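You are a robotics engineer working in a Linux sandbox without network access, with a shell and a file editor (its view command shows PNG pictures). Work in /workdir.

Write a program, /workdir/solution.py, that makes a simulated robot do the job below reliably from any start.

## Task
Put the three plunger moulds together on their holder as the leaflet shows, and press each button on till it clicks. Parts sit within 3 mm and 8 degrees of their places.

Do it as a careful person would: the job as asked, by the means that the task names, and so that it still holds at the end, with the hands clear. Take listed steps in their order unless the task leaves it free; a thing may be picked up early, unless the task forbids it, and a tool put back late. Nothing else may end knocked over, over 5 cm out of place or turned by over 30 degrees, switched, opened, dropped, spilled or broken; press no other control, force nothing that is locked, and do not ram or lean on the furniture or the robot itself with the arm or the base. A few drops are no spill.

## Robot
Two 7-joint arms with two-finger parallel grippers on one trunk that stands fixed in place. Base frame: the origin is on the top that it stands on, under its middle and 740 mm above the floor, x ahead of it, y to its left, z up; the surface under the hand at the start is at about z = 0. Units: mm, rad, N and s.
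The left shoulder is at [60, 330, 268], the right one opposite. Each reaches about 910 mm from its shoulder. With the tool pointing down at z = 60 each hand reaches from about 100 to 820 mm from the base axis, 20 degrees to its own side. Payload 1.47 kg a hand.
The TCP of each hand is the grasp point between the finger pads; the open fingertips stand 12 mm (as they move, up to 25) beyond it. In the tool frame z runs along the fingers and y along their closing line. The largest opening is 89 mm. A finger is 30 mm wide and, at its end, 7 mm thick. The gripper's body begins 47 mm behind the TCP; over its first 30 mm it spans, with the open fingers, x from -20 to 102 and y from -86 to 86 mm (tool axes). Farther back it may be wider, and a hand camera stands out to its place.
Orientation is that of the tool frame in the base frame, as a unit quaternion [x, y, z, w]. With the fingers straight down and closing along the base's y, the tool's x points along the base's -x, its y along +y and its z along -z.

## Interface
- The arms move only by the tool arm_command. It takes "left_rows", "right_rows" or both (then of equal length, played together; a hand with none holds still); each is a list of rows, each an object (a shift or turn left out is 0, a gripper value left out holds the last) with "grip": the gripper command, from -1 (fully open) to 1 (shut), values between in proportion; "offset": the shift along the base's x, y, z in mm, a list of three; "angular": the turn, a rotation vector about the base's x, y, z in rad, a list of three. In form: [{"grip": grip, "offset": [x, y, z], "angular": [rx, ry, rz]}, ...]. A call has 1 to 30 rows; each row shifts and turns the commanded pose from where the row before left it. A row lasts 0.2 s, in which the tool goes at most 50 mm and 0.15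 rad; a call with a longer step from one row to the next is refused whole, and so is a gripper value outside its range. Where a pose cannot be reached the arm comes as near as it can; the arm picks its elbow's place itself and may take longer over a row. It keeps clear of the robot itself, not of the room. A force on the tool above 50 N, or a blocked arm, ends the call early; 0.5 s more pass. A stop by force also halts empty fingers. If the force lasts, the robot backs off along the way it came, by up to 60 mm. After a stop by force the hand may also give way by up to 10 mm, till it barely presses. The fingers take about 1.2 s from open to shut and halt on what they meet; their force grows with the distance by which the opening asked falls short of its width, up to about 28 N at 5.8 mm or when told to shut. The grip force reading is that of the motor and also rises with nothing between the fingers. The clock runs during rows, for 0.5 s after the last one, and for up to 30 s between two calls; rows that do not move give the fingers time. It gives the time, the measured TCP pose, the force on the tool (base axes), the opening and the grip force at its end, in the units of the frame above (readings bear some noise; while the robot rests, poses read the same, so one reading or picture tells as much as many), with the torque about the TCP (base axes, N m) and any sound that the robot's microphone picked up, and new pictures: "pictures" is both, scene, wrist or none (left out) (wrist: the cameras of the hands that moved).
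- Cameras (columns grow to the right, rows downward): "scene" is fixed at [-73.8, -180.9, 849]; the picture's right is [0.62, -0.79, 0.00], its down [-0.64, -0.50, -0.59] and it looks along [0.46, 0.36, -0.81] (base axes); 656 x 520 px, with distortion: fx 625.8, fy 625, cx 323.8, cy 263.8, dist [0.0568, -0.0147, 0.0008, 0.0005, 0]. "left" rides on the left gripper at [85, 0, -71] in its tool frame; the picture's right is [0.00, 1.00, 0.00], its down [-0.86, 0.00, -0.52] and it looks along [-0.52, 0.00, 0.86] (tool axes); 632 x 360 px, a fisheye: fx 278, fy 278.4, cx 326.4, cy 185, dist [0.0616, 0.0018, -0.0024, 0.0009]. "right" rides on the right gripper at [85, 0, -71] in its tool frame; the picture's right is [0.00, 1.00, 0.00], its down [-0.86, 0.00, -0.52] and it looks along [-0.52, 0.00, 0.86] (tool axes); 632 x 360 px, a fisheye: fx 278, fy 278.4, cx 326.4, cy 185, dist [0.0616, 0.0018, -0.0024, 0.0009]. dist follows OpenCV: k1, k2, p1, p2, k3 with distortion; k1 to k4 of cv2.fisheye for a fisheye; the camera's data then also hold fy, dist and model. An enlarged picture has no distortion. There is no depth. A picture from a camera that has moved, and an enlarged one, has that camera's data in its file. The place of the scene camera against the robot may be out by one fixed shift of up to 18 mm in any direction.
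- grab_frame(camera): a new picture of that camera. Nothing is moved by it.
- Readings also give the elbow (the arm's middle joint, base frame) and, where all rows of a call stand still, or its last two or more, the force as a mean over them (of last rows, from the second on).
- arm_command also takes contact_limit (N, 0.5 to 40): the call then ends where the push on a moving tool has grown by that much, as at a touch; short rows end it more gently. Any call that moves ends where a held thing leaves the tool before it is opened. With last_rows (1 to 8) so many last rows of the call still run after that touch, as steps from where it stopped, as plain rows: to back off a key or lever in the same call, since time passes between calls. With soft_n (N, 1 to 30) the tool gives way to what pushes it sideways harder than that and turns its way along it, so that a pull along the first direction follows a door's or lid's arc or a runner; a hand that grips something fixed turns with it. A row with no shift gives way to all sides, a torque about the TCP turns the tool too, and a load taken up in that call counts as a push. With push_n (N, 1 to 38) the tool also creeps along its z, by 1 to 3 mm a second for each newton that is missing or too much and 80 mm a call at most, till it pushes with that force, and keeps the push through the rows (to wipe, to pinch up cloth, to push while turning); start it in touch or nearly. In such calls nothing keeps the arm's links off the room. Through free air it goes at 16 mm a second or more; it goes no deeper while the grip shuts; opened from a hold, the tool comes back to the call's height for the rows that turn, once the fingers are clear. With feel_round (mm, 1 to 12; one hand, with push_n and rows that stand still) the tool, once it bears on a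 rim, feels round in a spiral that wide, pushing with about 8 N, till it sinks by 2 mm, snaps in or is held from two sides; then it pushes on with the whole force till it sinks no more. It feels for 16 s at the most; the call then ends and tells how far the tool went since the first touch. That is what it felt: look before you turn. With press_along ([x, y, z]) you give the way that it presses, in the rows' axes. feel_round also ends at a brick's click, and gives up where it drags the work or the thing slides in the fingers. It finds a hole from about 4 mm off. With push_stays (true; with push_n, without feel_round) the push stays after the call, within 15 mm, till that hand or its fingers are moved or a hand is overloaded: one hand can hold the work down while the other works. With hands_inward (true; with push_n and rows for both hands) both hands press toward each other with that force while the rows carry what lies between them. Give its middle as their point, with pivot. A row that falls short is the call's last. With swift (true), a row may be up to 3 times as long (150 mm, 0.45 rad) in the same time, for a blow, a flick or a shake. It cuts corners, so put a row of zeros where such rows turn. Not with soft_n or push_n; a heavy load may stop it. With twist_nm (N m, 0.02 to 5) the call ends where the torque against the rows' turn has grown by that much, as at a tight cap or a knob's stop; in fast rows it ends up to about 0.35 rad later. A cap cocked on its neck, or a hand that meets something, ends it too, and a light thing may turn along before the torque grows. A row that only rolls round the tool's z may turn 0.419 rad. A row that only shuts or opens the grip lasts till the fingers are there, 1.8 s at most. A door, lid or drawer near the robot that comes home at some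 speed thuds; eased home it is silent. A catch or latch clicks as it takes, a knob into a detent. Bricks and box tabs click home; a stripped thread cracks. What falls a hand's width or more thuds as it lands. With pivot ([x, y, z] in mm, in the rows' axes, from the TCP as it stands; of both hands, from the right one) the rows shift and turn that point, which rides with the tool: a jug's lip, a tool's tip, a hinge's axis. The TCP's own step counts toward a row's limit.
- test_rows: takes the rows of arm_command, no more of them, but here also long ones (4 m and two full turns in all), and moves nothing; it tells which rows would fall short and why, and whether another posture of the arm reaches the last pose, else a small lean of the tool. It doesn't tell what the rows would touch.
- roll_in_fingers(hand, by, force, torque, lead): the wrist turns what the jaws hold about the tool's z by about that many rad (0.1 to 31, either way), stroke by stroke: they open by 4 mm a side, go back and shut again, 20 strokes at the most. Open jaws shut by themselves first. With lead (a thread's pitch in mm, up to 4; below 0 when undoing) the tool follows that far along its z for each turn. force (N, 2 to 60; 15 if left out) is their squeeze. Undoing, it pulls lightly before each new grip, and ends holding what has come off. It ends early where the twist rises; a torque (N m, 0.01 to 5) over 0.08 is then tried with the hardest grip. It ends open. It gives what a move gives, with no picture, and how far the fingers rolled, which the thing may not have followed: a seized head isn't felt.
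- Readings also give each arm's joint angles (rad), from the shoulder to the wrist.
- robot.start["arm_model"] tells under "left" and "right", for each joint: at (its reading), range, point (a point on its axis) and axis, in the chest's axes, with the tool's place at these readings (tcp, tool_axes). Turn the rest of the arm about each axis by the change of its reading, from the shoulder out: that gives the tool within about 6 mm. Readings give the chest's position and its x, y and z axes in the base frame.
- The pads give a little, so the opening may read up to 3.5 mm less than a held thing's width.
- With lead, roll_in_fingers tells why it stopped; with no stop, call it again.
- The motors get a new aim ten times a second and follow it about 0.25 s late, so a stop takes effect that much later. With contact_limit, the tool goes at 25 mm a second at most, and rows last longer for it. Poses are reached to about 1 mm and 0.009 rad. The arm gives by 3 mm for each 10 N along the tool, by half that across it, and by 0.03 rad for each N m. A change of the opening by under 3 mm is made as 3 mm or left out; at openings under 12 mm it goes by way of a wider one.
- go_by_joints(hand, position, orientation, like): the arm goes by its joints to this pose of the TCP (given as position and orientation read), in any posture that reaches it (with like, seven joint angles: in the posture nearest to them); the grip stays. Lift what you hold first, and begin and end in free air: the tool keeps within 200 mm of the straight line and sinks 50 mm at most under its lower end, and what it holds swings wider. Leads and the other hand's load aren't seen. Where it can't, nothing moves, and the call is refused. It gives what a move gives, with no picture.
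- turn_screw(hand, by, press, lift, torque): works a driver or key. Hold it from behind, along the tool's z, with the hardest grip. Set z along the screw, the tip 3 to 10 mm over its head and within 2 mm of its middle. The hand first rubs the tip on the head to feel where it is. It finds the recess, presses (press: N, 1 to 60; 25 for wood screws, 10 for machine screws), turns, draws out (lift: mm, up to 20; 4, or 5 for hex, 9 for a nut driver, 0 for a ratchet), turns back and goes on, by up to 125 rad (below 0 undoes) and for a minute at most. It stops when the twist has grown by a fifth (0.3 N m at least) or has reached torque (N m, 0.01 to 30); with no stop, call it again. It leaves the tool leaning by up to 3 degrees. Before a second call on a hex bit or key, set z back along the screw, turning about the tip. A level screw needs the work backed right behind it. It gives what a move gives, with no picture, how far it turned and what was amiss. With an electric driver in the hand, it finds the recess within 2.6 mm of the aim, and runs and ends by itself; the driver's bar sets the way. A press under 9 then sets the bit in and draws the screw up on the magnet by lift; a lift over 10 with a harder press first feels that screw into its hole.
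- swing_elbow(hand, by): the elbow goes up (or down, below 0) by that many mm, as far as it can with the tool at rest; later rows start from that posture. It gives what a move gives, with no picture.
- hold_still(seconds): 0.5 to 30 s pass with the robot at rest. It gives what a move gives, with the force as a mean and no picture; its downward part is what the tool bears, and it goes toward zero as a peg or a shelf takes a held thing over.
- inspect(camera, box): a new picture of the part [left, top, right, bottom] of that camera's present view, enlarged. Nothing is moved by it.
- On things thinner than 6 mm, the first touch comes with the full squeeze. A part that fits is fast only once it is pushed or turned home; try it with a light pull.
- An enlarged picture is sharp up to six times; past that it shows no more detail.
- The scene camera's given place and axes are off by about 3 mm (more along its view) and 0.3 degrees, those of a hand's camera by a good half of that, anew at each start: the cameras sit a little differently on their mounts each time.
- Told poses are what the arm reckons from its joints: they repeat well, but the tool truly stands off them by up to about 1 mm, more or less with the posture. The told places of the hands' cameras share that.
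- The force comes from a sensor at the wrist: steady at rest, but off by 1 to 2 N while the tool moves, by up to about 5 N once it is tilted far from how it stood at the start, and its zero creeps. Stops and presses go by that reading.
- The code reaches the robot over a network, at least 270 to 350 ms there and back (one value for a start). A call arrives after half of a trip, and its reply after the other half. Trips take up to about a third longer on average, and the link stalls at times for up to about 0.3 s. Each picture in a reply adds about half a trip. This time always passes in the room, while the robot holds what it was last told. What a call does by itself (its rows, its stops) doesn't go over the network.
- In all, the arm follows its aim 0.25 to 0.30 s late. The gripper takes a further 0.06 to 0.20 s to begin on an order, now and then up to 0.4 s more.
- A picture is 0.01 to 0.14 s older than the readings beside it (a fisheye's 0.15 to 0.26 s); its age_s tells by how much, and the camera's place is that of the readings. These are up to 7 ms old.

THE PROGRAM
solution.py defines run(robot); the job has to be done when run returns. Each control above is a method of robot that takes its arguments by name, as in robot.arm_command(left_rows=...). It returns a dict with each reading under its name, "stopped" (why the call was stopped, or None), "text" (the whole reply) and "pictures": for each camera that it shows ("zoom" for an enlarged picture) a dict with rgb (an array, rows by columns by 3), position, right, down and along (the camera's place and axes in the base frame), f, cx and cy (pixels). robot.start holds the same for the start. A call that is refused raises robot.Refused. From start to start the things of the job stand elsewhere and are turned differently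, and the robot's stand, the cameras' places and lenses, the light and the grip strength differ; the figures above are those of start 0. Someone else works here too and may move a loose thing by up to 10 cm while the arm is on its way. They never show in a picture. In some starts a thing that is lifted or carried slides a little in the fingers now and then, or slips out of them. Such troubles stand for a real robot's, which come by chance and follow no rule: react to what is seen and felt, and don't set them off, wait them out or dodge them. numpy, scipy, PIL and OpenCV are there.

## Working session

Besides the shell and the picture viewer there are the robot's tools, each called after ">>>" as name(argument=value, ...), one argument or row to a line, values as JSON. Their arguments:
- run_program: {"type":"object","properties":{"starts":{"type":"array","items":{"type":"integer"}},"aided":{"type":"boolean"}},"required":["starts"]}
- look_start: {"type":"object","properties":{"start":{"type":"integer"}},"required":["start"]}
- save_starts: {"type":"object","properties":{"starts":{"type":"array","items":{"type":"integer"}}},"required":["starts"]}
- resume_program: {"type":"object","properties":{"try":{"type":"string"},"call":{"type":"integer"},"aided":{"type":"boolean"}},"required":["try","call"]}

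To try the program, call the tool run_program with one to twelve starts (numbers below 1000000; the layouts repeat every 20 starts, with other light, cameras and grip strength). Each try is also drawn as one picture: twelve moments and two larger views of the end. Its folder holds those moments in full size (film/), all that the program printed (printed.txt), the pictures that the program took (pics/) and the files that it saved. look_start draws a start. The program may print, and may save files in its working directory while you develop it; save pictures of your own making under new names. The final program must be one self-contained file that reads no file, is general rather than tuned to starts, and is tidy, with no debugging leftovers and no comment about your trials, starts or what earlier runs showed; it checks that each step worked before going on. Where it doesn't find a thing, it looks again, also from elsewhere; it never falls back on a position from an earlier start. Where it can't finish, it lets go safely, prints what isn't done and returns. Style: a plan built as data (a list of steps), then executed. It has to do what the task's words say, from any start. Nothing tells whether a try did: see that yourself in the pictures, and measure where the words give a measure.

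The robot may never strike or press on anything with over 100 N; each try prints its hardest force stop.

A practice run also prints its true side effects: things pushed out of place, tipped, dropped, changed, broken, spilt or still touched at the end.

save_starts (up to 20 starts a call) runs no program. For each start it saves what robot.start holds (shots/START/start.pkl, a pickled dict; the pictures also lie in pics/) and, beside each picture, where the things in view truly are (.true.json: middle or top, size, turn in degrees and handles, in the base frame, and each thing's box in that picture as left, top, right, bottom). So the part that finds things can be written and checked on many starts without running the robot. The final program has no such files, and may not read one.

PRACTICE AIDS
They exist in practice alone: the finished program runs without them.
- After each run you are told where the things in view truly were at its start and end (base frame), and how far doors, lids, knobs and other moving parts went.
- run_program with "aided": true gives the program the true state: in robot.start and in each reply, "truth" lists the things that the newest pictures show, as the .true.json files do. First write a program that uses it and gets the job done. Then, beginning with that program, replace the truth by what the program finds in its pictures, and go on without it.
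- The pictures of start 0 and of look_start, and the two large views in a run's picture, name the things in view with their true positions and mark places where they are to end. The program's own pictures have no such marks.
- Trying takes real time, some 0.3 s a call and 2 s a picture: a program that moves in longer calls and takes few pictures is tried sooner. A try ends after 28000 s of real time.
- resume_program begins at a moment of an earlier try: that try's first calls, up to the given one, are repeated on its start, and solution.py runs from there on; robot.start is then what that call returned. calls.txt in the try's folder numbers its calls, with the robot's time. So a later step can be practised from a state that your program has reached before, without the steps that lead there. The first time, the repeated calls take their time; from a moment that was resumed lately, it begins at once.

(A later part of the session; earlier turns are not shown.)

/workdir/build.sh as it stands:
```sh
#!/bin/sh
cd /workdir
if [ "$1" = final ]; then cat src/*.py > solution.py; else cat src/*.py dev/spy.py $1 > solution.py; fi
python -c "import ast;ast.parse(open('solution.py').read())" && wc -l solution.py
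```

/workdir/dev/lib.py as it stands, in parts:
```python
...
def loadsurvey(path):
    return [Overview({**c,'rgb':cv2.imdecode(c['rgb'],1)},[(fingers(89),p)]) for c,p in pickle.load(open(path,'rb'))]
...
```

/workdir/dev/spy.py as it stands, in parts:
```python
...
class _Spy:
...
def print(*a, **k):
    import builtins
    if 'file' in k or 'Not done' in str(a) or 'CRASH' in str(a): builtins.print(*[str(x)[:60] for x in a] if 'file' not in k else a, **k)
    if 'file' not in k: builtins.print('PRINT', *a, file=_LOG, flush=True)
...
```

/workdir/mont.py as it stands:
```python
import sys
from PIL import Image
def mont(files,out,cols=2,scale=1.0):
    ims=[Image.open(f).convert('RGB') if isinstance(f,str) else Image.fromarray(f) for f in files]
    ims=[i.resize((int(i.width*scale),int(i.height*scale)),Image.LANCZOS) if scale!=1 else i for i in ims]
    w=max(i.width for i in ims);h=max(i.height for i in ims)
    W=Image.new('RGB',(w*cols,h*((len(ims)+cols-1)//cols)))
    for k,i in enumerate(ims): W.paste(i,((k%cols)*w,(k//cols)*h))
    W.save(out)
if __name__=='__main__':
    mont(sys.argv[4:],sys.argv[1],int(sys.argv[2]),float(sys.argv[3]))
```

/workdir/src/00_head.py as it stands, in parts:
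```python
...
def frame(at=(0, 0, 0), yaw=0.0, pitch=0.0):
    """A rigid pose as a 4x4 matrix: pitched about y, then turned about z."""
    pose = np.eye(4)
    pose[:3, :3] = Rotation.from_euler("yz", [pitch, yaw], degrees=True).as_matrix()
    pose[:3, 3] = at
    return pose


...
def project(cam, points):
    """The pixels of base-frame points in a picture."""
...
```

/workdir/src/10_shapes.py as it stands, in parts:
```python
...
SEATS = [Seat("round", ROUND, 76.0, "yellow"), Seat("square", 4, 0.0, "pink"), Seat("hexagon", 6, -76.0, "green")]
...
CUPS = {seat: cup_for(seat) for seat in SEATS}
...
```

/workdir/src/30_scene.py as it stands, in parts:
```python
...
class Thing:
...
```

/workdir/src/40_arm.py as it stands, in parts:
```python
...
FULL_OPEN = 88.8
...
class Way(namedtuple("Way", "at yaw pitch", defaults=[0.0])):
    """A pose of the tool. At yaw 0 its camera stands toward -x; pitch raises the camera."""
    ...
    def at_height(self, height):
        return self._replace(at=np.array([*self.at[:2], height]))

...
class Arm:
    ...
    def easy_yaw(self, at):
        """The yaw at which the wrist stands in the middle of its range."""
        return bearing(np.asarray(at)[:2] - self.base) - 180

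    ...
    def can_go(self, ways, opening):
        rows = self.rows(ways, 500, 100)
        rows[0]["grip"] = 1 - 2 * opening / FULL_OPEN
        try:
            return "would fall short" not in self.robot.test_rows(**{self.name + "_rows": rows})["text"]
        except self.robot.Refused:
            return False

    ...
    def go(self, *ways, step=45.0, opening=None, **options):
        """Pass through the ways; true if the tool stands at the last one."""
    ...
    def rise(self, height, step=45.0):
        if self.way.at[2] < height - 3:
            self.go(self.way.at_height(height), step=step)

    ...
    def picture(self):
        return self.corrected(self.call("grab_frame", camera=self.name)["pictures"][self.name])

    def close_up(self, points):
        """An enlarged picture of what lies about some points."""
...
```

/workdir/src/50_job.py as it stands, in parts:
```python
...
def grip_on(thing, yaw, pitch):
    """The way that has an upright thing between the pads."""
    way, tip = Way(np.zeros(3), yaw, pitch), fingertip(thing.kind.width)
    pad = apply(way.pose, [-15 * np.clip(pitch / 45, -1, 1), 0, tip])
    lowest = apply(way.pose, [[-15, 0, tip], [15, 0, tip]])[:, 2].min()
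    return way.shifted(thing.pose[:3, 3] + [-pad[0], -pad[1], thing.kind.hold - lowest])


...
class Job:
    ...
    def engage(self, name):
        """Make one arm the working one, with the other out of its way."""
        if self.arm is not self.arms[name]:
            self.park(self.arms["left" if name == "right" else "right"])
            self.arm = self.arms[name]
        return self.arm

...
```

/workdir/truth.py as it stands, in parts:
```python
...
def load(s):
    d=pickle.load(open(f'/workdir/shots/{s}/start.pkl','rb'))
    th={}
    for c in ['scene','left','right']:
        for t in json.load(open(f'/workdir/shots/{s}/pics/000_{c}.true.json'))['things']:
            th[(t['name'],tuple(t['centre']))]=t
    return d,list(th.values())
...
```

```bash
cd /workdir && cat dev/spy.py dev/rep.py dev/lib.py dev/s10.py dev/s8.py; ls runs | tail -40; ls runs | wc -l
```

```text
# ---- development instrumentation (not part of the final program)
import pickle, sys, time, traceback, os
np.set_printoptions(precision=1, suppress=True, linewidth=200)
_LOG = open('log.txt', 'w'); _ST = {'truth': [], 'n': 0, 'depth': 0, 'r': None}
def LOG(*a):
    print(*a, file=_LOG, flush=True)
def _desc(p): return np.r_[p[:3, 3], bearing(p[:3, 0]), tilt(p)]
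def _caller():
    f = sys._getframe(2); out = []
    while f and len(out) < 3:
        if not f.f_code.co_name.startswith(('_', '<')) and f.f_code.co_name not in ('go', 'command', 'call'): out.append(f.f_code.co_name)
        f = f.f_back
    return '<'.join(out)
class _Spy:
    def __init__(s, robot): s._r = robot; s.start = robot.start; s.Refused = robot.Refused; s.calls = 0
    def __getattr__(s, name):
        def _call(**k):
            r = getattr(s._r, name)(**k); s.calls += 1
            if r.get('truth'):
                _ST['truth'] = r['truth']
                for t in r['truth'] if name == 'grab_frame' else []:
                    z = {'stamp': (32, 42), 'cup': (15, 30), 'spring': (10, 55), 'button': (8, 74)}.get(t['name'].split()[-1])
                    key = str(t['name']) + str(t['centre'])
                    if z and key not in _ST and (t['centre'][2] not in z or t['tilt'] > 2): _ST[key] = 1; LOG('ODD', {a: b for a, b in t.items() if a != 'box'})
            if name == 'test_rows': LOG('#%d' % s.calls, 'test', 'ok' if 'would fall short' not in r['text'] else r['text'][:260].replace('\n', ' '))
            elif 'time_s' in r and name not in ('inspect', 'grab_frame'):
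                h = 'left' if 'left_rows' in k or k.get('hand') == 'left' else 'right'
                extra = {a: b for a, b in r.items() if 'sound' in a or 'heard' in a}
                snd = [l for l in r['text'].split('\n') if any(w in l for w in ('click', 'thud', 'sound', 'short', 'crack'))]
                LOG('#%d' % s.calls, 't%.0f' % r['time_s'], _caller(), h[0], np.array(r[h + '_position']), 'F', np.array(r[h + '_contact_force']), 'w', r[h + '_grip_width'], r[h + '_gripper_force'], r['stopped'] or '', extra or '', ' '.join(snd)[:200])
            return r
        return _call
_fit0 = fit
def fit(shape, pose, views, spread, axes=None, **k):
    p, s = _fit0(shape, pose, views, spread, axes, **k)
    if not isinstance(views[0], Overview) and shape is not OPEN_FINGERS:
        name = next((kd.name for kd in KINDS if kd.shape is shape), 'holder'); mid = apply(p, UP * shape.height / 2); msg = ''
        if name != 'holder':
            T = [t for t in _ST['truth'] if name.split()[-1] in t['name']]
            if T:
                t = min(T, key=lambda t: np.linalg.norm(t['centre'] - mid)); msg = 'err %s yaw %.1f %s' % (mid - t['centre'], wrap(bearing(p[:3, 0]) - t['yaw'], 30), t['name'])
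        v = views[0]
        if not hasattr(v, '_id'):
            _ST['n'] += 1; v._id = _ST['n']
            pickle.dump(dict(name=name, guess=pose, pose=p, spread=spread, axes=axes, who=_caller(), truth=_ST['truth'], cam={**v.cam, 'rgb': cv2.imencode('.jpg', v.cam['rgb'], [1, 97])[1]},
                             screens=[(next((kd.name for kd in KINDS if kd.shape is sh), None) or round(2 * (abs(sh.corners[0][:, 1]).min() + 1)), q) for sh, q in v.screens]), open('fit%03d.pkl' % v._id, 'wb'))
        if 'recognise' not in _caller(): LOG('   fit%03d' % v._id, _caller().split('<')[0], name, _desc(p), 'moved', _desc(p)[:4] - _desc(pose)[:4], 's%.2f' % s, msg)
    return p, s
fit.__doc__ = _fit0.__doc__
_rec0 = recognise
def recognise(kinds, at, views, doubt, **k):
    t = _rec0(kinds, at, views, doubt, **k)
    if not isinstance(views[0], Overview):
        T = min(_ST['truth'], key=lambda q: np.linalg.norm(q['centre'] - t.middle), default=None)
        LOG('   fit%03d examine' % views[0]._id, t.kind.name, _desc(t.pose), 's%.2f' % t.score, T and 'err %s %s' % (t.middle - T['centre'], T['name']))
    return t
_Chart0 = Chart.__init__
def _chart(s, views):
    _ST['depth'] += 1
    pickle.dump([({**v.cam, 'rgb': cv2.imencode('.jpg', v.cam['rgb'], [1, 98])[1]}, v.screens[0][1]) for v in views], open('survey%d.pkl' % _ST['depth'], 'wb'))
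    _Chart0(s, views)
Chart.__init__ = _chart
_survey0 = Job.survey
def _survey(s, *a, **k):
    _survey0(s, *a, **k); LOG('SURVEY', _desc(s.holder), ' '.join('%s(%d,%d;%d)%.2f' % (t.kind.name, *t.middle[:2], tilt(t.pose), t.score) for t in s.loose))
Job.survey = _survey
_choose0 = Job.choose_grasp
def _choose(s, thing, *a, **k):
    LOG('==', thing.kind.name, thing.middle); r = _choose0(s, thing, *a, **k); LOG('   grasp', s.arm.name, *['(yaw %.0f pitch %.0f)' % w[1:] for w in r if isinstance(w, Way)]); return r
Job.choose_grasp = _choose
def print(*a, **k):
    import builtins
    if 'file' in k or 'Not done' in str(a) or 'CRASH' in str(a): builtins.print(*[str(x)[:60] for x in a] if 'file' not in k else a, **k)
    if 'file' not in k: builtins.print('PRINT', *a, file=_LOG, flush=True)
_run0 = run
def run(robot):
    try: _run0(_Spy(robot))
    except Exception as e: LOG(traceback.format_exc()); print('CRASH', repr(e))
import sys,glob,re
for d in sorted(glob.glob(f'/workdir/runs/{sys.argv[1]}_*'),key=lambda s:int(s.split('start')[1])):
    L=open(d+'/log.txt').read().split('\n'); n=0
    print('##',d.split('/')[-1],[l for l in L if l.startswith('#') and ' t' in l and 'test' not in l][-1].split()[:2],'snaps',sum("'snap'" in l for l in L),'stops',sum('stopped in' in l for l in L),'failedtests',sum(' test ' in l and 'test ok' not in l for l in L),'surveys',sum(l.startswith('SURVEY') for l in L))
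    last=''
    for l in L:
        if l.startswith('#'): last=l.split()[0]
        if l.startswith('PRINT') and 'All three' not in l or 'Error' in l: print('   ',last,l[6:150])
        if l.startswith('ODD'): print('   ',l[:170])
        if 'thud' in l and l.startswith('#'): print('   ',l[:130])
import glob,sys,pickle,time
sys.path.insert(0,'/workdir');sys.path.insert(0,'/workdir/dev')
for _f in sorted(glob.glob('/workdir/src/*.py')): exec(compile(open(_f).read(),_f,'exec'))
from mont import mont
from data import views as survey_views
np.set_printoptions(precision=2,suppress=True,linewidth=160)
def draw(view,items,im=None,col=(255,0,0),r=0):
    im=(view.cam['rgb'] if im is None else im).copy()
    for shape,pose in items:
        s=shape.outline(apply(np.linalg.inv(pose),view.cam['position'])); P=apply(pose,shape.points[s>0]); P=P[view.shows(P)]
        for u in project(view.cam,P) if len(P) else []: cv2.circle(im,(int(round(u[0])),int(round(u[1]))),r,col,-1)
    return im
def L(run,n):
    d=pickle.load(open(f'/workdir/runs/{run}/{n}.pkl','rb')); return d['cam'],d['r']
def desc(p): return np.r_[p[:3,3],bearing(p[:3,0]),tilt(p)]
R_,S_,H_=SEATS
LENS=np.array([85.3,0,-70.8])
def tool_of(cam):
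    c,s=np.cos(np.radians(31.16)),np.sin(np.radians(31.16))
    y=cam['right']; z=unit(c*cam['along']-s*cam['down']); x=np.cross(y,z)
    T=np.eye(4);T[:3,:3]=np.c_[x,y,z];T[:3,3]=cam['position']-T[:3,:3]@LENS;return T
KN={k.name:k for k in KINDS}
def rundir(tag):
    return sorted(glob.glob(f'/workdir/runs/*{tag}'))[-1]
def loadfit(path):
    d=pickle.load(open(path,'rb')); d['cam']['rgb']=cv2.imdecode(d['cam']['rgb'],1)
    d['view']=View(d['cam'],[(KN[n].shape if isinstance(n,str) else fingers(n),q) for n,q in d['screens']])
    d['shape']=HOLDER if d['name']=='holder' else KN[d['name']].shape
    return d
def loadsurvey(path):
    return [Overview({**c,'rgb':cv2.imdecode(c['rgb'],1)},[(fingers(89),p)]) for c,p in pickle.load(open(path,'rb'))]
class _R:
    Refused=RuntimeError
    start=pickle.load(open('/workdir/shots/0/start.pkl','rb'))
def offline(path):
    j=Job(_R); c=Chart(loadsurvey(path)); j.holder=c.holder(); j.loose=c.things(); j.ground=c.heights(j.holder,j.loose); j.chart=c; return j
from lib import *
j=offline('/workdir/runs/013_start41/survey1.pkl'); t=j.find(CUPS[R_]); print(t.middle); rel=j.relief(without=t); hand=hand_points(53.4)
for n,a in j.arms.items():
  e=a.easy_yaw(t.middle); print(n,'easy',e)
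  for p in (0,25,45):
    print(p,' '.join('%d:%d/%.0f'%(y,rel.room(apply(grip_on(t,y,p).pose,hand)),min(99,a.strain(grip_on(t,y,p)))) for y in e+np.arange(-165,166,15)))
  print([(round(a.yaw),a.pitch) for a,b in j.grasps(a,t,j.goal(t.kind,R_))[:12]])
i,k=cells(t.middle); print(j.ground[i-24:i+9:2,k-24:k+9:2].astype(int))
from lib import *
from multiprocessing import Pool
cv2.setNumThreads(1)
def one(p):
    V=loadsurvey(p); c=Chart(V); h=c.holder(); T=[t for t in c.things() if t.score>.3 or t.kind is SPRING]; H=c.heights(h,T)
    im=cv2.applyColorMap(np.clip(H*2,0,255).astype(np.uint8),cv2.COLORMAP_TURBO)[...,::-1].copy(); im[H==0]=0
    for t in T:
        i,j=cells(t.middle); cv2.circle(im,(int(j),int(i)),int(t.kind.shape.radius/2),(255,255,255) if t.kind is not SPRING else (255,0,255),1)
    im=np.ascontiguousarray(im[40:340,50:600][::-1,::-1]); cv2.putText(im,p.split('/')[-2][-2:],(5,20),0,.7,(255,255,0),2)
    return im,p.split('/')[-2]+' '+' '.join('(%d,%d)%.2f'%(*t.middle[:2],t.score) for t in T if t.kind is SPRING)
R=Pool(2).map(one,sorted(glob.glob(f'/workdir/runs/{sys.argv[1]}/survey1.pkl'))[:16])
for r in R: print(r[1])
mont([r[0] for r in R],'/workdir/pics/a.png',4,.85)
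007_start25
007_start26
007_start27
007_start28
007_start29
008_start30
008_start31
008_start32
008_start33
008_start34
008_start35
008_start36
008_start37
008_start38
008_start39
009_start42
009_start43
010_start42
010_start44
010_start45
010_start46
011_start40
011_start41
011_start43
011_start47
011_start48
011_start49
012_start40
013_start41
013_start43
013_start47
013_start48
013_start49
013_start50
013_start51
013_start52
013_start53
013_start54
013_start55
013_start56
50
```

View /workdir/start0/pics/000_scene.png

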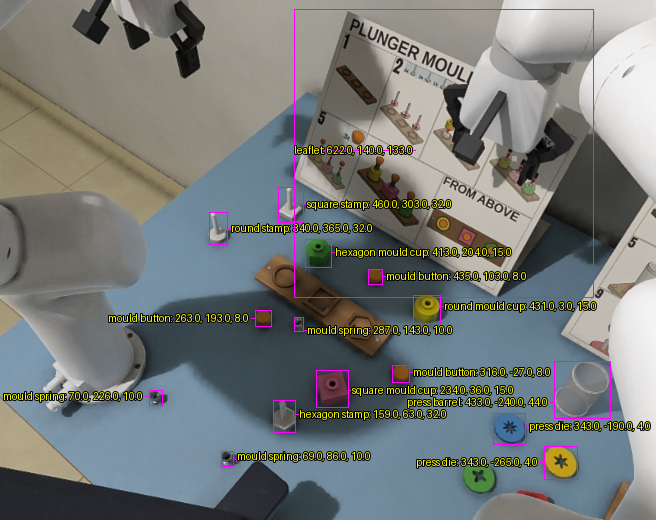

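```bash
cd /workdir && ls shots | head -50 | tr '\n' ' '; ls shots/1 shots/1/pics; cat truth.py; cat dev/data.py | head -30
```

```text
0 1 10 11 12 13 14 15 16 17 18 19 2 3 4 5 6 7 8 9 shots/1:
pics
start.pkl

shots/1/pics:
000_left.json
000_left.png
000_left.true.json
000_right.json
000_right.png
000_right.true.json
000_scene.json
000_scene.png
000_scene.true.json
import json,pickle,glob
def load(s):
    d=pickle.load(open(f'/workdir/shots/{s}/start.pkl','rb'))
    th={}
    for c in ['scene','left','right']:
        for t in json.load(open(f'/workdir/shots/{s}/pics/000_{c}.true.json'))['things']:
            th[(t['name'],tuple(t['centre']))]=t
    return d,list(th.values())
if __name__=='__main__':
  for s in range(20):
    d,th=load(s)
    print(s,'L',d['left_position'],d['left_orientation'],'R',d['right_position'],'chest',d['chest position'],'cam',d['pictures']['scene']['position'],d['pictures']['scene']['f'],d['pictures']['scene']['rgb'].shape,d['pictures']['left']['f'],d['pictures']['left']['rgb'].shape,d['pictures']['left']['model'], d['left_elbow'],d['right_elbow'])
    print('   ',' '.join(f"{t['name'].replace('mould ','').replace(' ','_')}({t['centre'][0]:.0f},{t['centre'][1]:.0f};{t['yaw']:.0f})" for t in sorted(th,key=lambda t:t['name']) if 'press' not in t['name']))
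import pickle,glob,sys
sys.path.insert(0,'/workdir')
def views(l):
    return pickle.load(open(glob.glob(f'/workdir/runs/00[78]_start{20+l}/views.pkl')[0],'rb'))
```

```bash
cd /workdir/dev && python s8.py '013*'
```

```text
013_start41 (436,18)0.78 (204,74)0.76 (446,-122)0.72
013_start43 (280,-10)0.71 (344,-124)0.67 (204,98)0.61 (256,-414)0.31
013_start47 (198,244)0.84 (430,324)0.71 (270,194)0.58
013_start48 (340,536)0.80 (292,488)0.75 (200,384)0.71 (248,-420)0.60
013_start49 (362,110)0.78 (404,150)0.73 (160,94)0.66 (384,-410)0.31
013_start50 (228,-204)0.70 (382,246)0.63 (478,294)0.52
013_start51 (232,134)0.68 (334,312)0.52 (440,-68)0.51 (718,-232)0.41
013_start52 (274,68)0.81 (258,120)0.71 (718,-226)0.52 (490,100)0.53
013_start53 (304,316)0.64 (394,208)0.63 (130,252)0.53
013_start54 (70,206)0.61 (432,212)0.61 (202,190)0.59
013_start55 (126,-110)0.77 (294,-94)0.78 (460,134)0.75
013_start56 (354,234)0.76 (428,120)0.68 (290,190)0.62
```

View /workdir/pics/a.png

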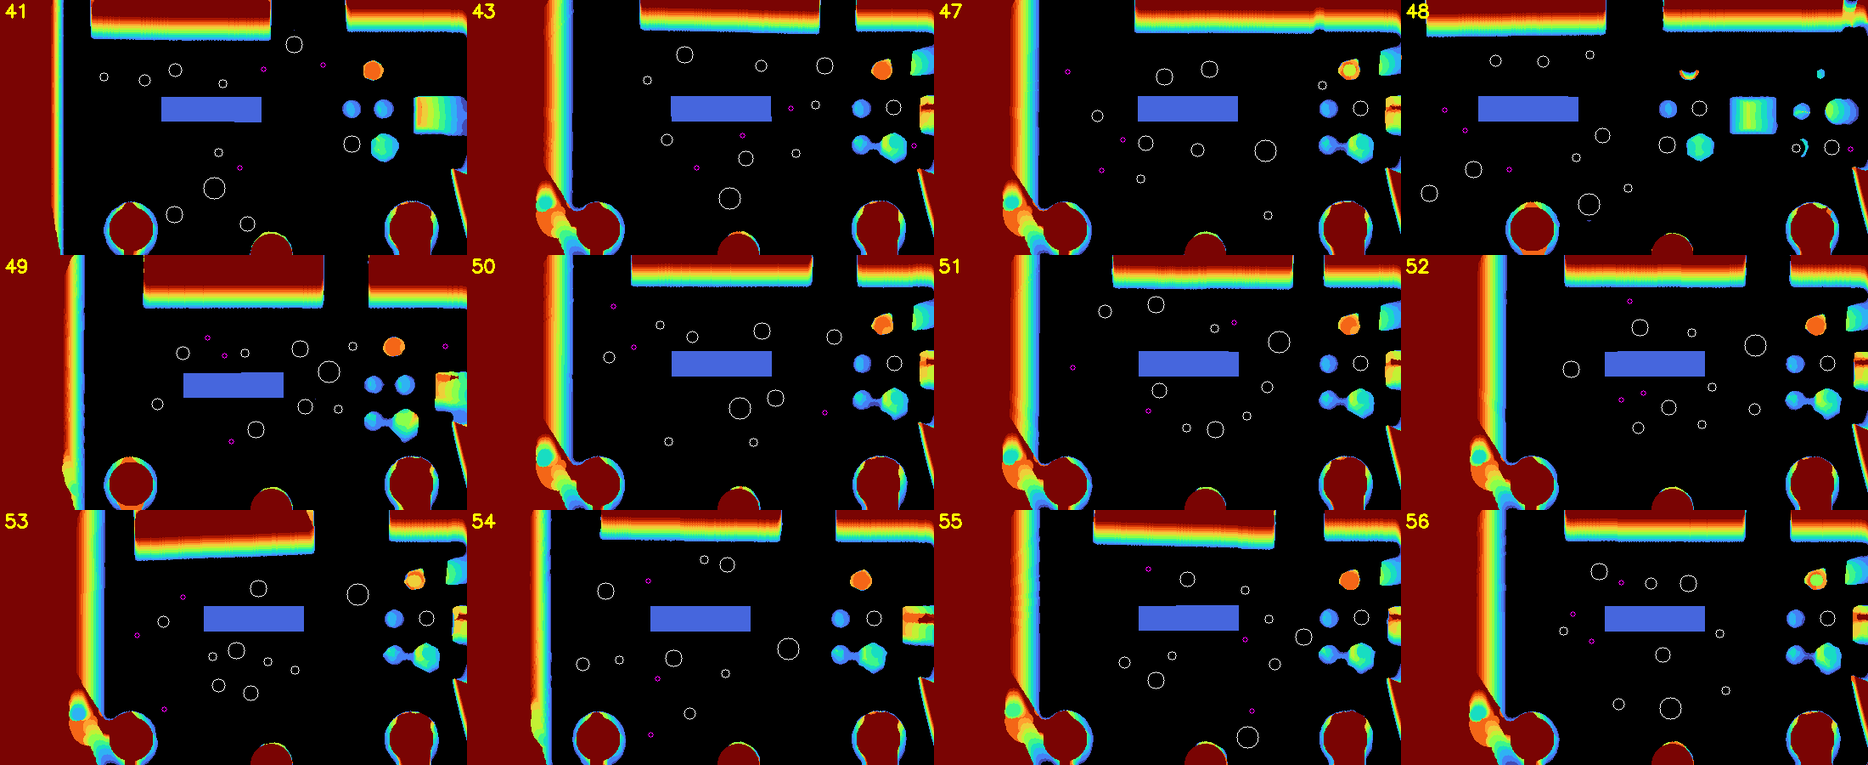

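```bash
cd /workdir && python - <<'E'
from truth import load
import numpy as np
for s in range(20):
    d,th=load(s)
    h=[t for t in th if 'holder' in t['name']]
    out=[]
    for t in th:
        if any(k in t['name'] for k in('stamp','cup','spring','button')):
            c=np.array(t['centre'][:2]); dd=[np.linalg.norm(c-np.array(m)) for m in((60,330),(60,-330),(0,0))]
            if min(dd)<130: out.append('%s(%d,%d) d%d%s'%(t['name'].replace('mould ',''),*c,min(dd),'LRT'[int(np.argmin(dd))]))
    print(s,h[0]['centre'] if h else None,sum(any(k in t['name'] for k in('stamp','cup','spring','button')) for t in th),out, d['left_position'],d['right_position'])
E
```

```text
0 None 12 ['spring(70,226) d104L', 'spring(69,86) d110T'] [367.1, 431.8, 325.3] [535.7, 4.7, 259.0]
1 None 12 ['round cup(75,56) d93T', 'square stamp(96,228) d108L'] [413.2, 489.7, 258.0] [457.9, 67.7, 259.3]
2 None 12 [] [380.0, 264.3, 329.6] [390.2, -30.4, 311.2]
3 None 12 [] [402.2, 228.5, 306.5] [378.8, -99.0, 320.7]
4 None 12 ['hexagon stamp(109,46) d118T'] [349.3, 403.8, 338.7] [462.3, -24.6, 239.0]
5 None 12 [] [366.5, 282.3, 311.9] [390.7, -28.8, 336.6]
6 None 12 [] [377.8, 418.1, 315.9] [456.4, 78.9, 255.8]
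7 None 12 [] [413.9, 208.5, 247.5] [428.2, -173.9, 262.3]
8 None 12 [] [67.8, 730.4, 313.5] [388.2, 52.1, 318.7]
9 None 12 [] [361.9, 288.6, 319.9] [389.6, -34.9, 327.1]
10 None 12 [] [350.9, 301.1, 324.4] [385.2, -72.4, 291.9]
11 None 12 [] [378.5, 266.3, 291.4] [380.1, -95.5, 307.9]
12 None 12 [] [343.4, 187.4, 337.0] [440.1, -142.9, 272.9]
13 None 11 [] [460.5, 392.3, 256.1] [458.8, -58.6, 250.4]
14 None 12 ['spring(69,210) d120L'] [423.4, 482.1, 280.7] [385.2, 69.6, 339.9]
15 None 12 ['square cup(63,-98) d116T'] [397.2, 236.3, 319.4] [387.0, -61.4, 314.0]
16 None 12 [] [445.9, 461.0, 275.8] [490.4, 3.9, 317.3]
17 None 12 [] [437.3, 318.9, 244.3] [384.6, -73.7, 319.6]
18 None 12 [] [379.5, 412.7, 343.0] [388.6, -46.8, 277.7]
19 None 12 [] [379.7, 502.2, 248.4] [462.4, 8.6, 256.5]
```

```bash
cd /workdir/dev && cat > s11.py <<'E'
from lib import *
V=loadsurvey('/workdir/runs/013_start41/survey1.pkl')
ims=[]
for v in V:
    im=v.cam['rgb'].copy()
    for z in (0,50,100,150,200):
        a=np.linspace(0,6.28,40);P=np.c_[49*np.cos(a),49*np.sin(a),0*a+z]
        for u in project(v.cam,P): cv2.circle(im,(int(u[0]),int(u[1])),1,(255,0,0),-1)
    ims.append(im)
mont(ims[:6],'/workdir/pics/a.png',3,1)
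E
python s11.py; python s10.py; grep -n "round cup" -A14 ../runs/013_start41/log.txt | head -60 | cut -c1-260
```

```text
[72.98 56.53 14.28]
left easy -267.28202139791506
0 -432:0/3 -417:0/2 -402:0/1 -387:0/0 -372:0/0 -357:0/0 -342:0/0 -327:0/0 -312:0/0 -297:0/0 -282:0/0 -267:0/0 -252:0/0 -237:0/0 -222:0/0 -207:0/0 -192:0/0 -177:0/0 -162:0/0 -147:0/0 -132:0/1 -117:0/2 -102:0/3
25 -432:0/3 -417:0/2 -402:0/1 -387:0/1 -372:0/1 -357:0/0 -342:0/0 -327:0/0 -312:0/1 -297:0/4 -282:0/7 -267:0/8 -252:0/7 -237:0/4 -222:0/1 -207:0/0 -192:0/0 -177:0/0 -162:0/1 -147:0/1 -132:0/1 -117:0/2 -102:0/3
45 -432:0/3 -417:0/2 -402:0/2 -387:0/1 -372:0/1 -357:0/1 -342:0/0 -327:4/0 -312:4/3 -297:0/9 -282:0/15 -267:0/18 -252:0/15 -237:0/9 -222:0/3 -207:0/0 -192:0/0 -177:0/1 -162:0/1 -147:0/1 -132:0/2 -117:0/2 -102:0/3
[(-330, 45), (-315, 45)]
right easy -91.9237172073284
0 -256:0/3 -241:0/2 -226:0/1 -211:0/0 -196:0/0 -181:0/0 -166:0/0 -151:0/0 -136:0/0 -121:0/0 -106:0/0 -91:0/0 -76:0/0 -61:0/0 -46:0/0 -31:0/0 -16:0/0 -1:0/0 13:0/0 28:0/0 43:0/1 58:0/2 73:0/3
25 -256:0/3 -241:0/2 -226:0/1 -211:0/1 -196:0/0 -181:0/0 -166:0/0 -151:0/0 -136:0/0 -121:0/0 -106:0/0 -91:0/0 -76:0/0 -61:0/0 -46:0/0 -31:0/0 -16:0/0 -1:0/0 13:0/0 28:0/1 43:0/1 58:0/2 73:0/3
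45 -256:0/3 -241:0/2 -226:0/2 -211:0/1 -196:0/1 -181:0/0 -166:0/0 -151:0/0 -136:0/0 -121:0/0 -106:0/2 -91:0/4 -76:0/2 -61:0/0 -46:0/0 -31:0/0 -16:0/0 -1:0/0 13:0/1 28:4/1 43:4/2 58:0/2 73:0/3
[(30, 45), (45, 45)]
[[400 400 400 400 400 400 400 400 400   0   0   0   0   0   0   0   0]
 [400 400 400 400 400 400 400 400 400   0   0   0   0   0   0   0   0]
 [400 400 400 400 400 400 400 400   0   0   0   0   0   0   0   0   0]
 [400 400 400 400 400 400 400   0   0   0   0   0   0   0   0   0   0]
 [400 400 400 400 400 400   0   0   0   0   0   0   0   0   0   0   0]
 [400 400 400 400  70   0   0   0   0   0   0   0   0   0   0   0   0]
 [400  70  70  70   0   0   0   0   0   0   0   0   0   0   0   0   0]
 [ 70  70  70   0   0   0   0   0   0   0   0   0   0   0   0   0   0]
 [  0   0   0   0   0   0   0   0   0   0   0   0   0   0   0   0   0]
 [  0   0   0   0   0   0   0   0   0   0   0   0   0   0   0   0   0]
 [  0   0   0   0   0   0   0   0   0   0   0   0   0   0   0   0   0]
 [  0   0   0   0   0   0   0   0   0   0   0   0   0   0   0   0   0]
 [  0   0   0   0   0   0   0   0   0   0   0   0   0   0   0   0   0]
 [  0   0   0   0   0   0   0   0   0   0   0   0   0   0   0   0   0]
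 [  0   0   0   0   0   0   0   0   0   0   0   0   0   0   0   0   0]
 [  0   0   0   0   0   0   0   0   0   0   0   0   0   0   0   0   0]
 [  0   0   0   0   0   0   0   0   0   0   0   0   0   0   0   0   0]]
12:SURVEY [341.9 140.9  -0.5  89.9   0. ] square cup(156,133;0)0.59 hexagon cup(494,-54;0)0.57 hexagon cup(259,-190;0)0.31 round cup(72,56;0)0.56 hexagon stamp(434,226;0)0.47 square stamp(93,228;0)0.47 round stamp(410,297;0)0.52 button(402,113;0)0.79 button(41
13-== round stamp [410.1 297.9  31.7]
14-#21 test ok
15-   grasp left (yaw -255 pitch 0) (yaw -247 pitch -0)
16-#22 t53 travel<fetch<mount l [410.9 298.  125.5] F [-0.2  0.  -0.1] w 23.9 0.0   
17-   fit001 examine round stamp [410.1 297.6  -0.    0.    0. ] s0.63 err [-0.9  0.6 -0. ] round stamp
18-== round stamp [410.1 297.6  32. ]
19-#24 test ok
20-   grasp left (yaw -255 pitch 0) (yaw -247 pitch -0)
21-#25 t56 travel<fetch<mount l [410.6 299.  125.5] F [-0.1 -0.2  0.1] w 23.9 0.1   
22-#26 t57 pick<fetch<mount l [410.6 298.  101.2] F [-0.1 -0.3  0.3] w 23.9 0.1   
23-#27 t59 pick<fetch<mount l [410.6 298.   56.9] F [-0.1  0.1  0.5] w 23.9 0.1   
24-   fit002 pick round stamp [410.1 297.9  -0.3   0.    0. ] moved [-0.   0.3 -0.3  0. ] s0.66 err [-0.9  0.9 -0.3] yaw 0.0 round stamp
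25-#29 t62 set_jaws<pick<fetch l [410.6 298.   57.2] F [-0.3  0.2  0.3] w 8.0 28.3   
26-#30 t64 carry<place<mount l [342.  216.9  80. ] F [-0.2 -0.2  0. ] w 8.0 28.0   
--
80:== round cup [72.8 56.7 14.1]
81:PRINT To put the round cup over its stamp: there is no clear way to take the round cup.
82-#76 t131 set_jaws<recover<carry_out l [344.   63.5 126.6] F [-0.1 -0.3  0.3] w 35.6 0.0   
83-#77 t132 rise<recover<carry_out l [343.4  64.1 201.2] F [-0.4 -0.3  0.4] w 35.6 0.1   
84-#78 t136 park<engage<survey l [330.3 569.7 301.2] F [-0.1 -0.2  0.6] w 35.6 0.1   
85-#79 t140 survey<recover<carry_out r [ 400.  -100.5  230.7] F [-0.2  0.2 -0.6] w 88.8 0.1   
86-#81 t143 survey<recover<carry_out r [320.3  79.9 231.8] F [0.  0.1 0.1] w 88.8 0.0   
87-#83 t149 survey<recover<carry_out r [401.7  78.9 231.1] F [-0.1  0.1  0.2] w 88.8 0.0   
88-#85 t152 survey<recover<carry_out r [321.8 -99.6 231.6] F [0.2 0.2 0.1] w 88.8 0.0   
89-#87 t154 survey<recover<carry_out r [ 401.2 -260.4  230.7] F [-0.2  0.4  0.3] w 88.8 0.0   
90-#89 t157 park<engage<survey r [ 330.8 -429.9  331.1] F [ 0.1 -0.2 -0.2] w 88.8 0.1   
91-#90 t160 survey<recover<carry_out l [401.  509.6 231.1] F [0.  0.2 0.4] w 88.3 0.1   
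92-#92 t162 survey<recover<carry_out l [320.4 288.9 230.5] F [-0.5  0.1  0.4] w 88.3 0.1   
93-#94 t168 survey<recover<carry_out l [401.8 288.8 231.5] F [-0.2 -0.2  0.1] w 88.3 0.2   
94-#95 t169 survey<recover<carry_out l [399.6 289.9 229.9] F [-0.3  0.4 -0.1] w 88.3 0.0   
95-#97 t172 survey<recover<carry_out l [321.1 510.  229.3] F [-0.4  0.2 -0.3] w 88.3 0.1   
96:SURVEY [341.9 140.9  -0.5  89.9   0. ] square cup(156,133;0)0.53 hexagon cup(495,-54;0)0.57 round cup(73,56;0)0.53 button(418,393;0)0.74 button(402,113;0)0.79 button(239,125;0)0.74 spring(436,16;0)0.86 spring(446,-120;0)0.85 spring(204,74;0)0.83 spring(420,
97:== round cup [73.1 56.  14.3]
98:PRINT To put the round cup over its stamp: there is no clear way to take the round cup.
99-#99 t182 park<engage<survey l [330.7 569.9 299.2] F [-0.6  0.   0.1] w 88.3 0.0   
100-#100 t186 survey<recover<carry_out r [ 351.2 -150.7  232.1] F [ 0.4  0.2 -0.2] w 88.8 0.1   
101-#101 t187 survey<recover<carry_out r [ 349.8 -149.8  229.2] F [ 0.4 -0.2 -0.1] w 88.8 0.1   
102-#103 t190 survey<recover<carry_out r [269.4  30.2 229.4] F [ 0.4  0.3 -0.3] w 88.8 0.1   
103-#105 t196 survey<recover<carry_out r [350.3  29.9 229. ] F [ 0.4 -0.2 -0.7] w 88.8 0.1   
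104-#107 t198 survey<recover<carry_out r [ 270.  -149.7  229.9] F [ 0.5  0.2 -0.5] w 88.8 0.1   
105-#109 t201 survey<recover<carry_out r [ 350.4 -310.   229.6] F [ 0.2  0.  -0.6] w 88.8 0.0   
106-#111 t204 park<engage<survey r [ 330.5 -429.   329.2] F [ 0.4  0.4 -0.5] w 88.8 0.1   
107-#112 t206 survey<recover<carry_out l [350.  460.2 228.7] F [-0.5  0.2  0.1] w 88.3 0.1   
108-#114 t210 survey<recover<carry_out l [271.4 239.8 229.2] F [0.1 0.3 0.3] w 88.3 0.1   
109-#116 t216 survey<recover<carry_out l [351.1 240.5 229.6] F [-0.3  0.4  0.4] w 88.3 0.0   
110-#118 t220 survey<recover<carry_out l [271.7 459.5 229.9] F [-0.9 -0.1  0. ] w 88.3 0.1   
111:SURVEY [341.9 140.9  -0.5  89.9   0. ] hexagon cup(495,-54;0)0.55 square cup(156,133;0)0.52 round cup(342,-265;0)0.30 round cup(73,56;0)0.57 button(418,393;0)0.83 button(403,113;0)0.77 button(239,125;0)0.77 spring(436,18;0)0.92 spring(204,74;0)0.92 spring(
112:== round cup [ 342.3 -265.1   13.6]
113-#120 test ok
114-   grasp left (yaw -210 pitch 0) (yaw -217 pitch -0)
115-#121 t231 travel<fetch<mount l [ 344.9 -266.4  122.1] F [-0.2  0.   0.2] w 53.6 0.3   
116-#122 t233 travel<fetch<mount l [ 341.4 -264.9  121.7] F [-0.1  0.1  0.2] w 53.6 0.1   
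117:   fit016 examine round cup [ 349.5 -268.4   -1.6    0.     0. ] s0.45 err [ 6.5 -3.4  9.4] press die
118:PRINT To put the round cup over its stamp: there is no round cup where one was seen.
119-#124 t239 park<withdraw<run l [330.3 571.9 299.3] F [-0.5  0.3  0. ] w 53.6 0.3   
120-#125 t240 park<withdraw<run r [ 330.6 -428.9  329.1] F [0.3 0.3 0.1] w 88.8 0.1   
121:PRINT Not done: put the round cup over its stamp; put the square cup over its stamp; put the hexagon cup over its stamp; put a spring on the round mould; put a spring on the square mould; put a spring on the hexagon mould; put a button on the round mould; 
```

View /workdir/pics/a.png

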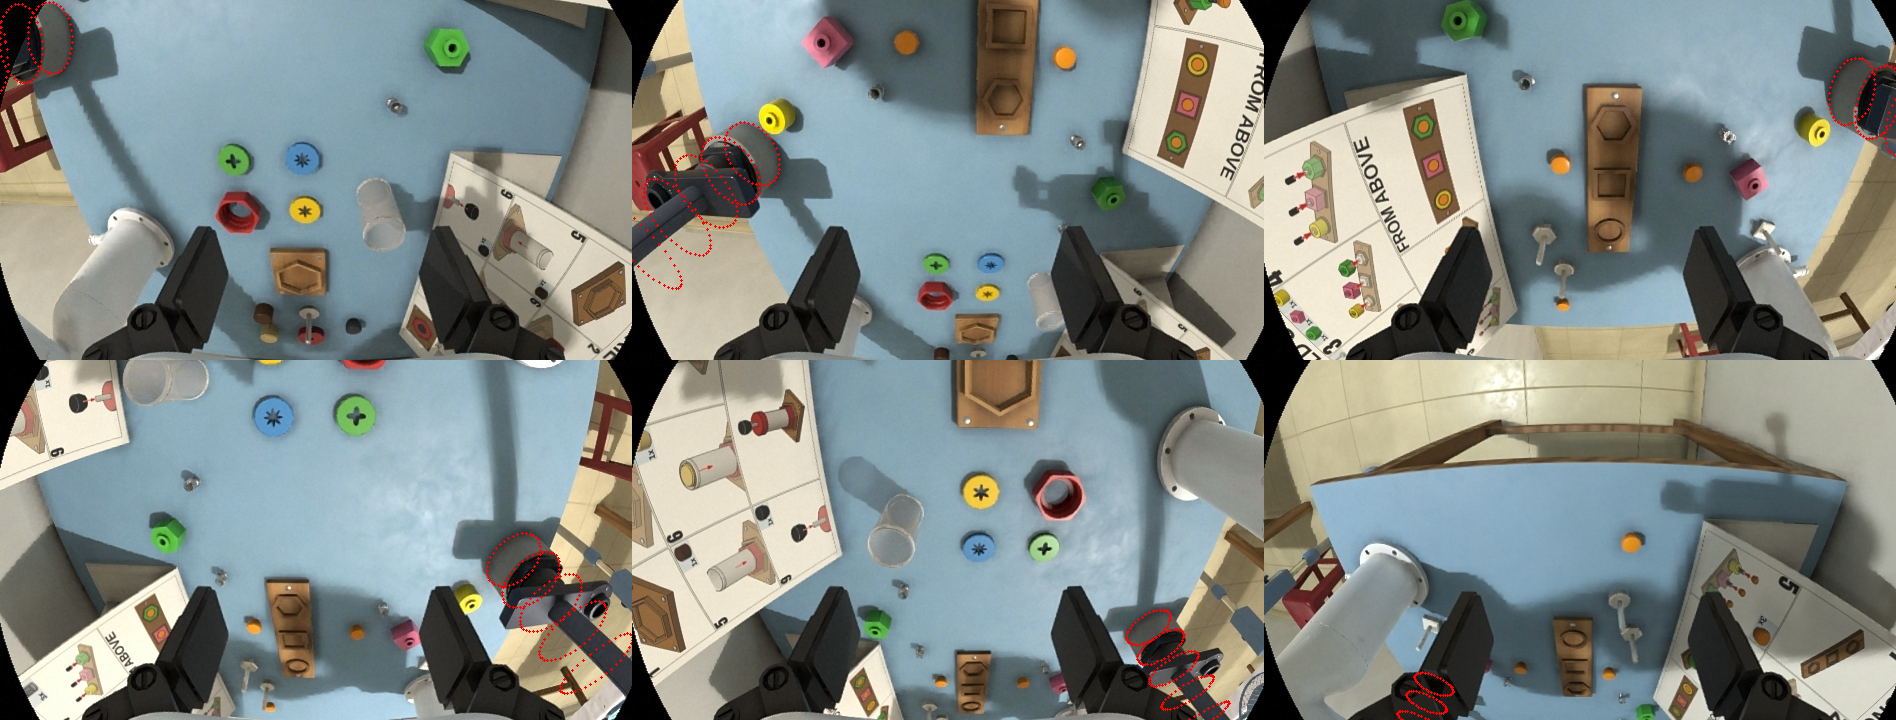

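```bash
cd /workdir && cat > dev/x1.py <<'E'

def run(robot):
    r=_Spy(robot); j=Job(r)
    cams=[]
    arm=j.engage('left'); arm.rise(230)
    for x,y,z,yaw,p in [(150,170,150,-130,-10),(190,90,130,-150,-10),(200,-10,130,-180,-10),(170,-90,150,-210,-10),(110,150,250,-130,0)]:
        w=Way(np.array([x,y,z*1.]),yaw,p)
        if arm.can_go([w],88.8):
            arm.go(w,opening=88.8); cams.append(arm.picture())
            cams.append(arm.close_up(np.array([[a,b,c] for a in (-50,60) for b in (-60,60) for c in (0,130)],float)))
    pickle.dump(cams,open('cams.pkl','wb'))
    res={}
    for name in ('left','right'):
        arm=j.engage(name); arm.go(Way(np.array([300.,100 if name=='left' else 0,250]),arm.easy_yaw([300,50,0])))
        for kind,at in ((CUPS[SEATS[0]],(75,56)),):
            t=Thing(kind,frame([*at,0])); e=arm.easy_yaw(t.middle)
            for p in (0,15,30,45):
                for yaw in 15*np.round(e/15)+np.arange(-150,151,15):
                    take=grip_on(t,yaw,p); op=kind.width+16
                    rows=arm.rows([take.at_height(200),take],500,100); rows[0]['grip']=1-2*op/FULL_OPEN
                    try: tx=robot.test_rows(**{name+'_rows':rows})['text']
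                    except robot.Refused as ex: tx='REF'
                    res[name,p,yaw]=tx
    pickle.dump(res,open('res.pkl','wb'))
E
./build.sh dev/x1.py
```

```text
1135 solution.py
```

>>> run_program(
  starts=[41],
  aided=true,
)

```text
start 41: the program ran to its end; ended at 86 s after 192 calls; force stops 0; side effects: none; picture: runs/014_start41/film.png
truly, at the start (base frame, mm): round stamp middle [411.0, 297.0, 32.0], turned 0.0 degrees; round mould cup middle [75.0, 56.0, 15.0], turned 10.0 degrees; mould spring middle [436.0, 16.0, 10.0], turned -1.0 degrees; square stamp middle [96.0, 228.0, 32.0], turned 161.0 degrees; square mould cup middle [158.0, 133.0, 15.0], turned -52.0 degrees; mould spring middle [446.0, -122.0, 10.0], turned -154.0 degrees; hexagon stamp middle [435.0, 226.0, 32.0], turned -96.0 degrees; hexagon mould cup middle [496.0, -55.0, 15.0], turned -25.0 degrees; mould spring middle [205.0, 74.0, 10.0], turned -149.0 degrees; mould button middle [419.0, 393.0, 8.0], turned -31.0 degrees; mould button middle [404.0, 112.0, 8.0], turned -91.0 degrees; mould button middle [241.0, 124.0, 8.0], turned 70.0 degrees; leaflet middle [603.0, 211.0, 133.0], turned -91.0 degrees; press barrel middle [433.0, -240.0, 44.0], turned -90.0 degrees; press die middle [343.0, -190.0, 4.0], turned -90.0 degrees; press die middle [258.0, -190.0, 4.0], turned -90.0 degrees
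truly, at the end (base frame, mm): round stamp middle [411.0, 297.0, 32.0], turned 0.0 degrees; round mould cup middle [75.0, 56.0, 15.0], turned 10.0 degrees; mould spring middle [436.0, 16.0, 10.0], turned -1.0 degrees; square stamp middle [96.0, 228.0, 32.0], turned 161.0 degrees; square mould cup middle [158.0, 133.0, 15.0], turned -52.0 degrees; mould spring middle [446.0, -122.0, 10.0], turned -154.0 degrees; hexagon stamp middle [435.0, 226.0, 32.0], turned -96.0 degrees; hexagon mould cup middle [496.0, -55.0, 15.0], turned -25.0 degrees; mould spring middle [205.0, 74.0, 10.0], turned -149.0 degrees; mould button middle [419.0, 393.0, 8.0], turned -31.0 degrees; mould button middle [404.0, 112.0, 8.0], turned -91.0 degrees; mould button middle [241.0, 124.0, 8.0], turned 70.0 degrees; press die middle [258.0, -190.0, 4.0], turned -90.0 degrees; press die middle [343.0, -190.0, 4.0], turned -90.0 degrees; press barrel middle [433.0, -240.0, 44.0], turned -90.0 degrees; press ring middle [253.0, -265.0, 11.0], turned -60.0 degrees
```

```bash
cd /workdir/dev && cat > s11.py <<'E'
from lib import *
C=pickle.load(open('/workdir/runs/014_start41/cams.pkl','rb'))
ims=[]
for c in C[1::2]:
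    im=np.clip(255*(c['rgb']/255.)**0.55,0,255).astype(np.uint8); print(im.shape)
    ims.append(im)
mont(ims,'/workdir/pics/a.png',3,1)
R=pickle.load(open('/workdir/runs/014_start41/res.pkl','rb'))
import collections,re
for n in('left','right'):
  for p in(0,15,30,45):
    print(n,p,' '.join('%d%s'%(y,'+' if 'would fall short' not in t else '-') for (a,b,y),t in R.items() if a==n and b==p))
print(collections.Counter(re.sub(r'[-\d.]+','#',t)[:330] for t in R.values()).most_common(8))
E
python s11.py
```

```text
(632, 632, 3)
(632, 632, 3)
(632, 632, 3)
(632, 632, 3)
(632, 632, 3)
left 0 -420- -405- -390- -375- -360+ -345- -330- -315- -300- -285+ -270- -255- -240- -225- -210- -195- -180+ -165+ -150+ -135+ -120+
left 15 -420- -405- -390- -375- -360+ -345+ -330+ -315+ -300+ -285+ -270- -255- -240- -225- -210- -195- -180+ -165- -150- -135- -120+
left 30 -420- -405- -390- -375- -360+ -345+ -330+ -315+ -300+ -285- -270- -255- -240- -225- -210- -195- -180- -165- -150- -135- -120-
left 45 -420- -405- -390- -375- -360+ -345+ -330+ -315+ -300- -285- -270- -255- -240- -225- -210- -195- -180- -165- -150- -135- -120-
right 0 -240- -225- -210- -195- -180+ -165+ -150+ -135+ -120+ -105+ -90- -75- -60- -45- -30- -15- 0+ 15- 30- 45- 60-
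right 15 -240- -225- -210- -195- -180+ -165+ -150- -135- -120+ -105+ -90- -75- -60- -45- -30- -15- 0+ 15+ 30+ 45+ 60+
right 30 -240- -225- -210- -195- -180- -165- -150- -135- -120- -105- -90- -75- -60- -45- -30- -15- 0+ 15+ 30+ 45+ 60+
right 45 -240- -225- -210- -195- -180- -165- -150- -135- -120- -105- -90- -75- -60- -45- -30- -15- 0+ 15+ 30+ 45+ 60+
[('every row is in reach', 50), ("right hand would fall short: row # (row #: the arm would meet the robot's body; short by # mm and # rad; no clear posture reaches the last pose from here)", 31), ("left hand would fall short: row # (row #: the arm would meet the robot's body; short by # mm and # rad; no clear posture reaches the last pose from here)", 27), ("left hand would fall short: row # (row #: the arm would meet the robot's body; short by # mm and # rad; no clear posture reaches the last pose from here; it does with the tool turned by [#, #, #] rad about the base axes)", 19), ("right hand would fall short: row # (row #: the arm would meet the robot's body; short by # mm and # rad; no clear posture reaches the last pose from here; it does with the tool turned by [#, #, #] rad about the base axes)", 16), ("right hand would fall short: row #, # (row #: the arm would meet the robot's body; short by # mm and # rad; no clear posture reaches the last pose from here)", 5), ("right hand would fall short: row #, # (row #: the arm would meet the robot's body; short by # mm and # rad; no clear posture reaches the last pose from here; it does with the tool turned by [#, #, #] rad about the base axes)", 4), ("left hand would fall short: row #, # (row #: the arm would meet the robot's body; short by # mm and # rad; no clear posture reaches the last pose from here; it does with the tool turned by [#, #, #] rad about the base axes)",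 3)]
```

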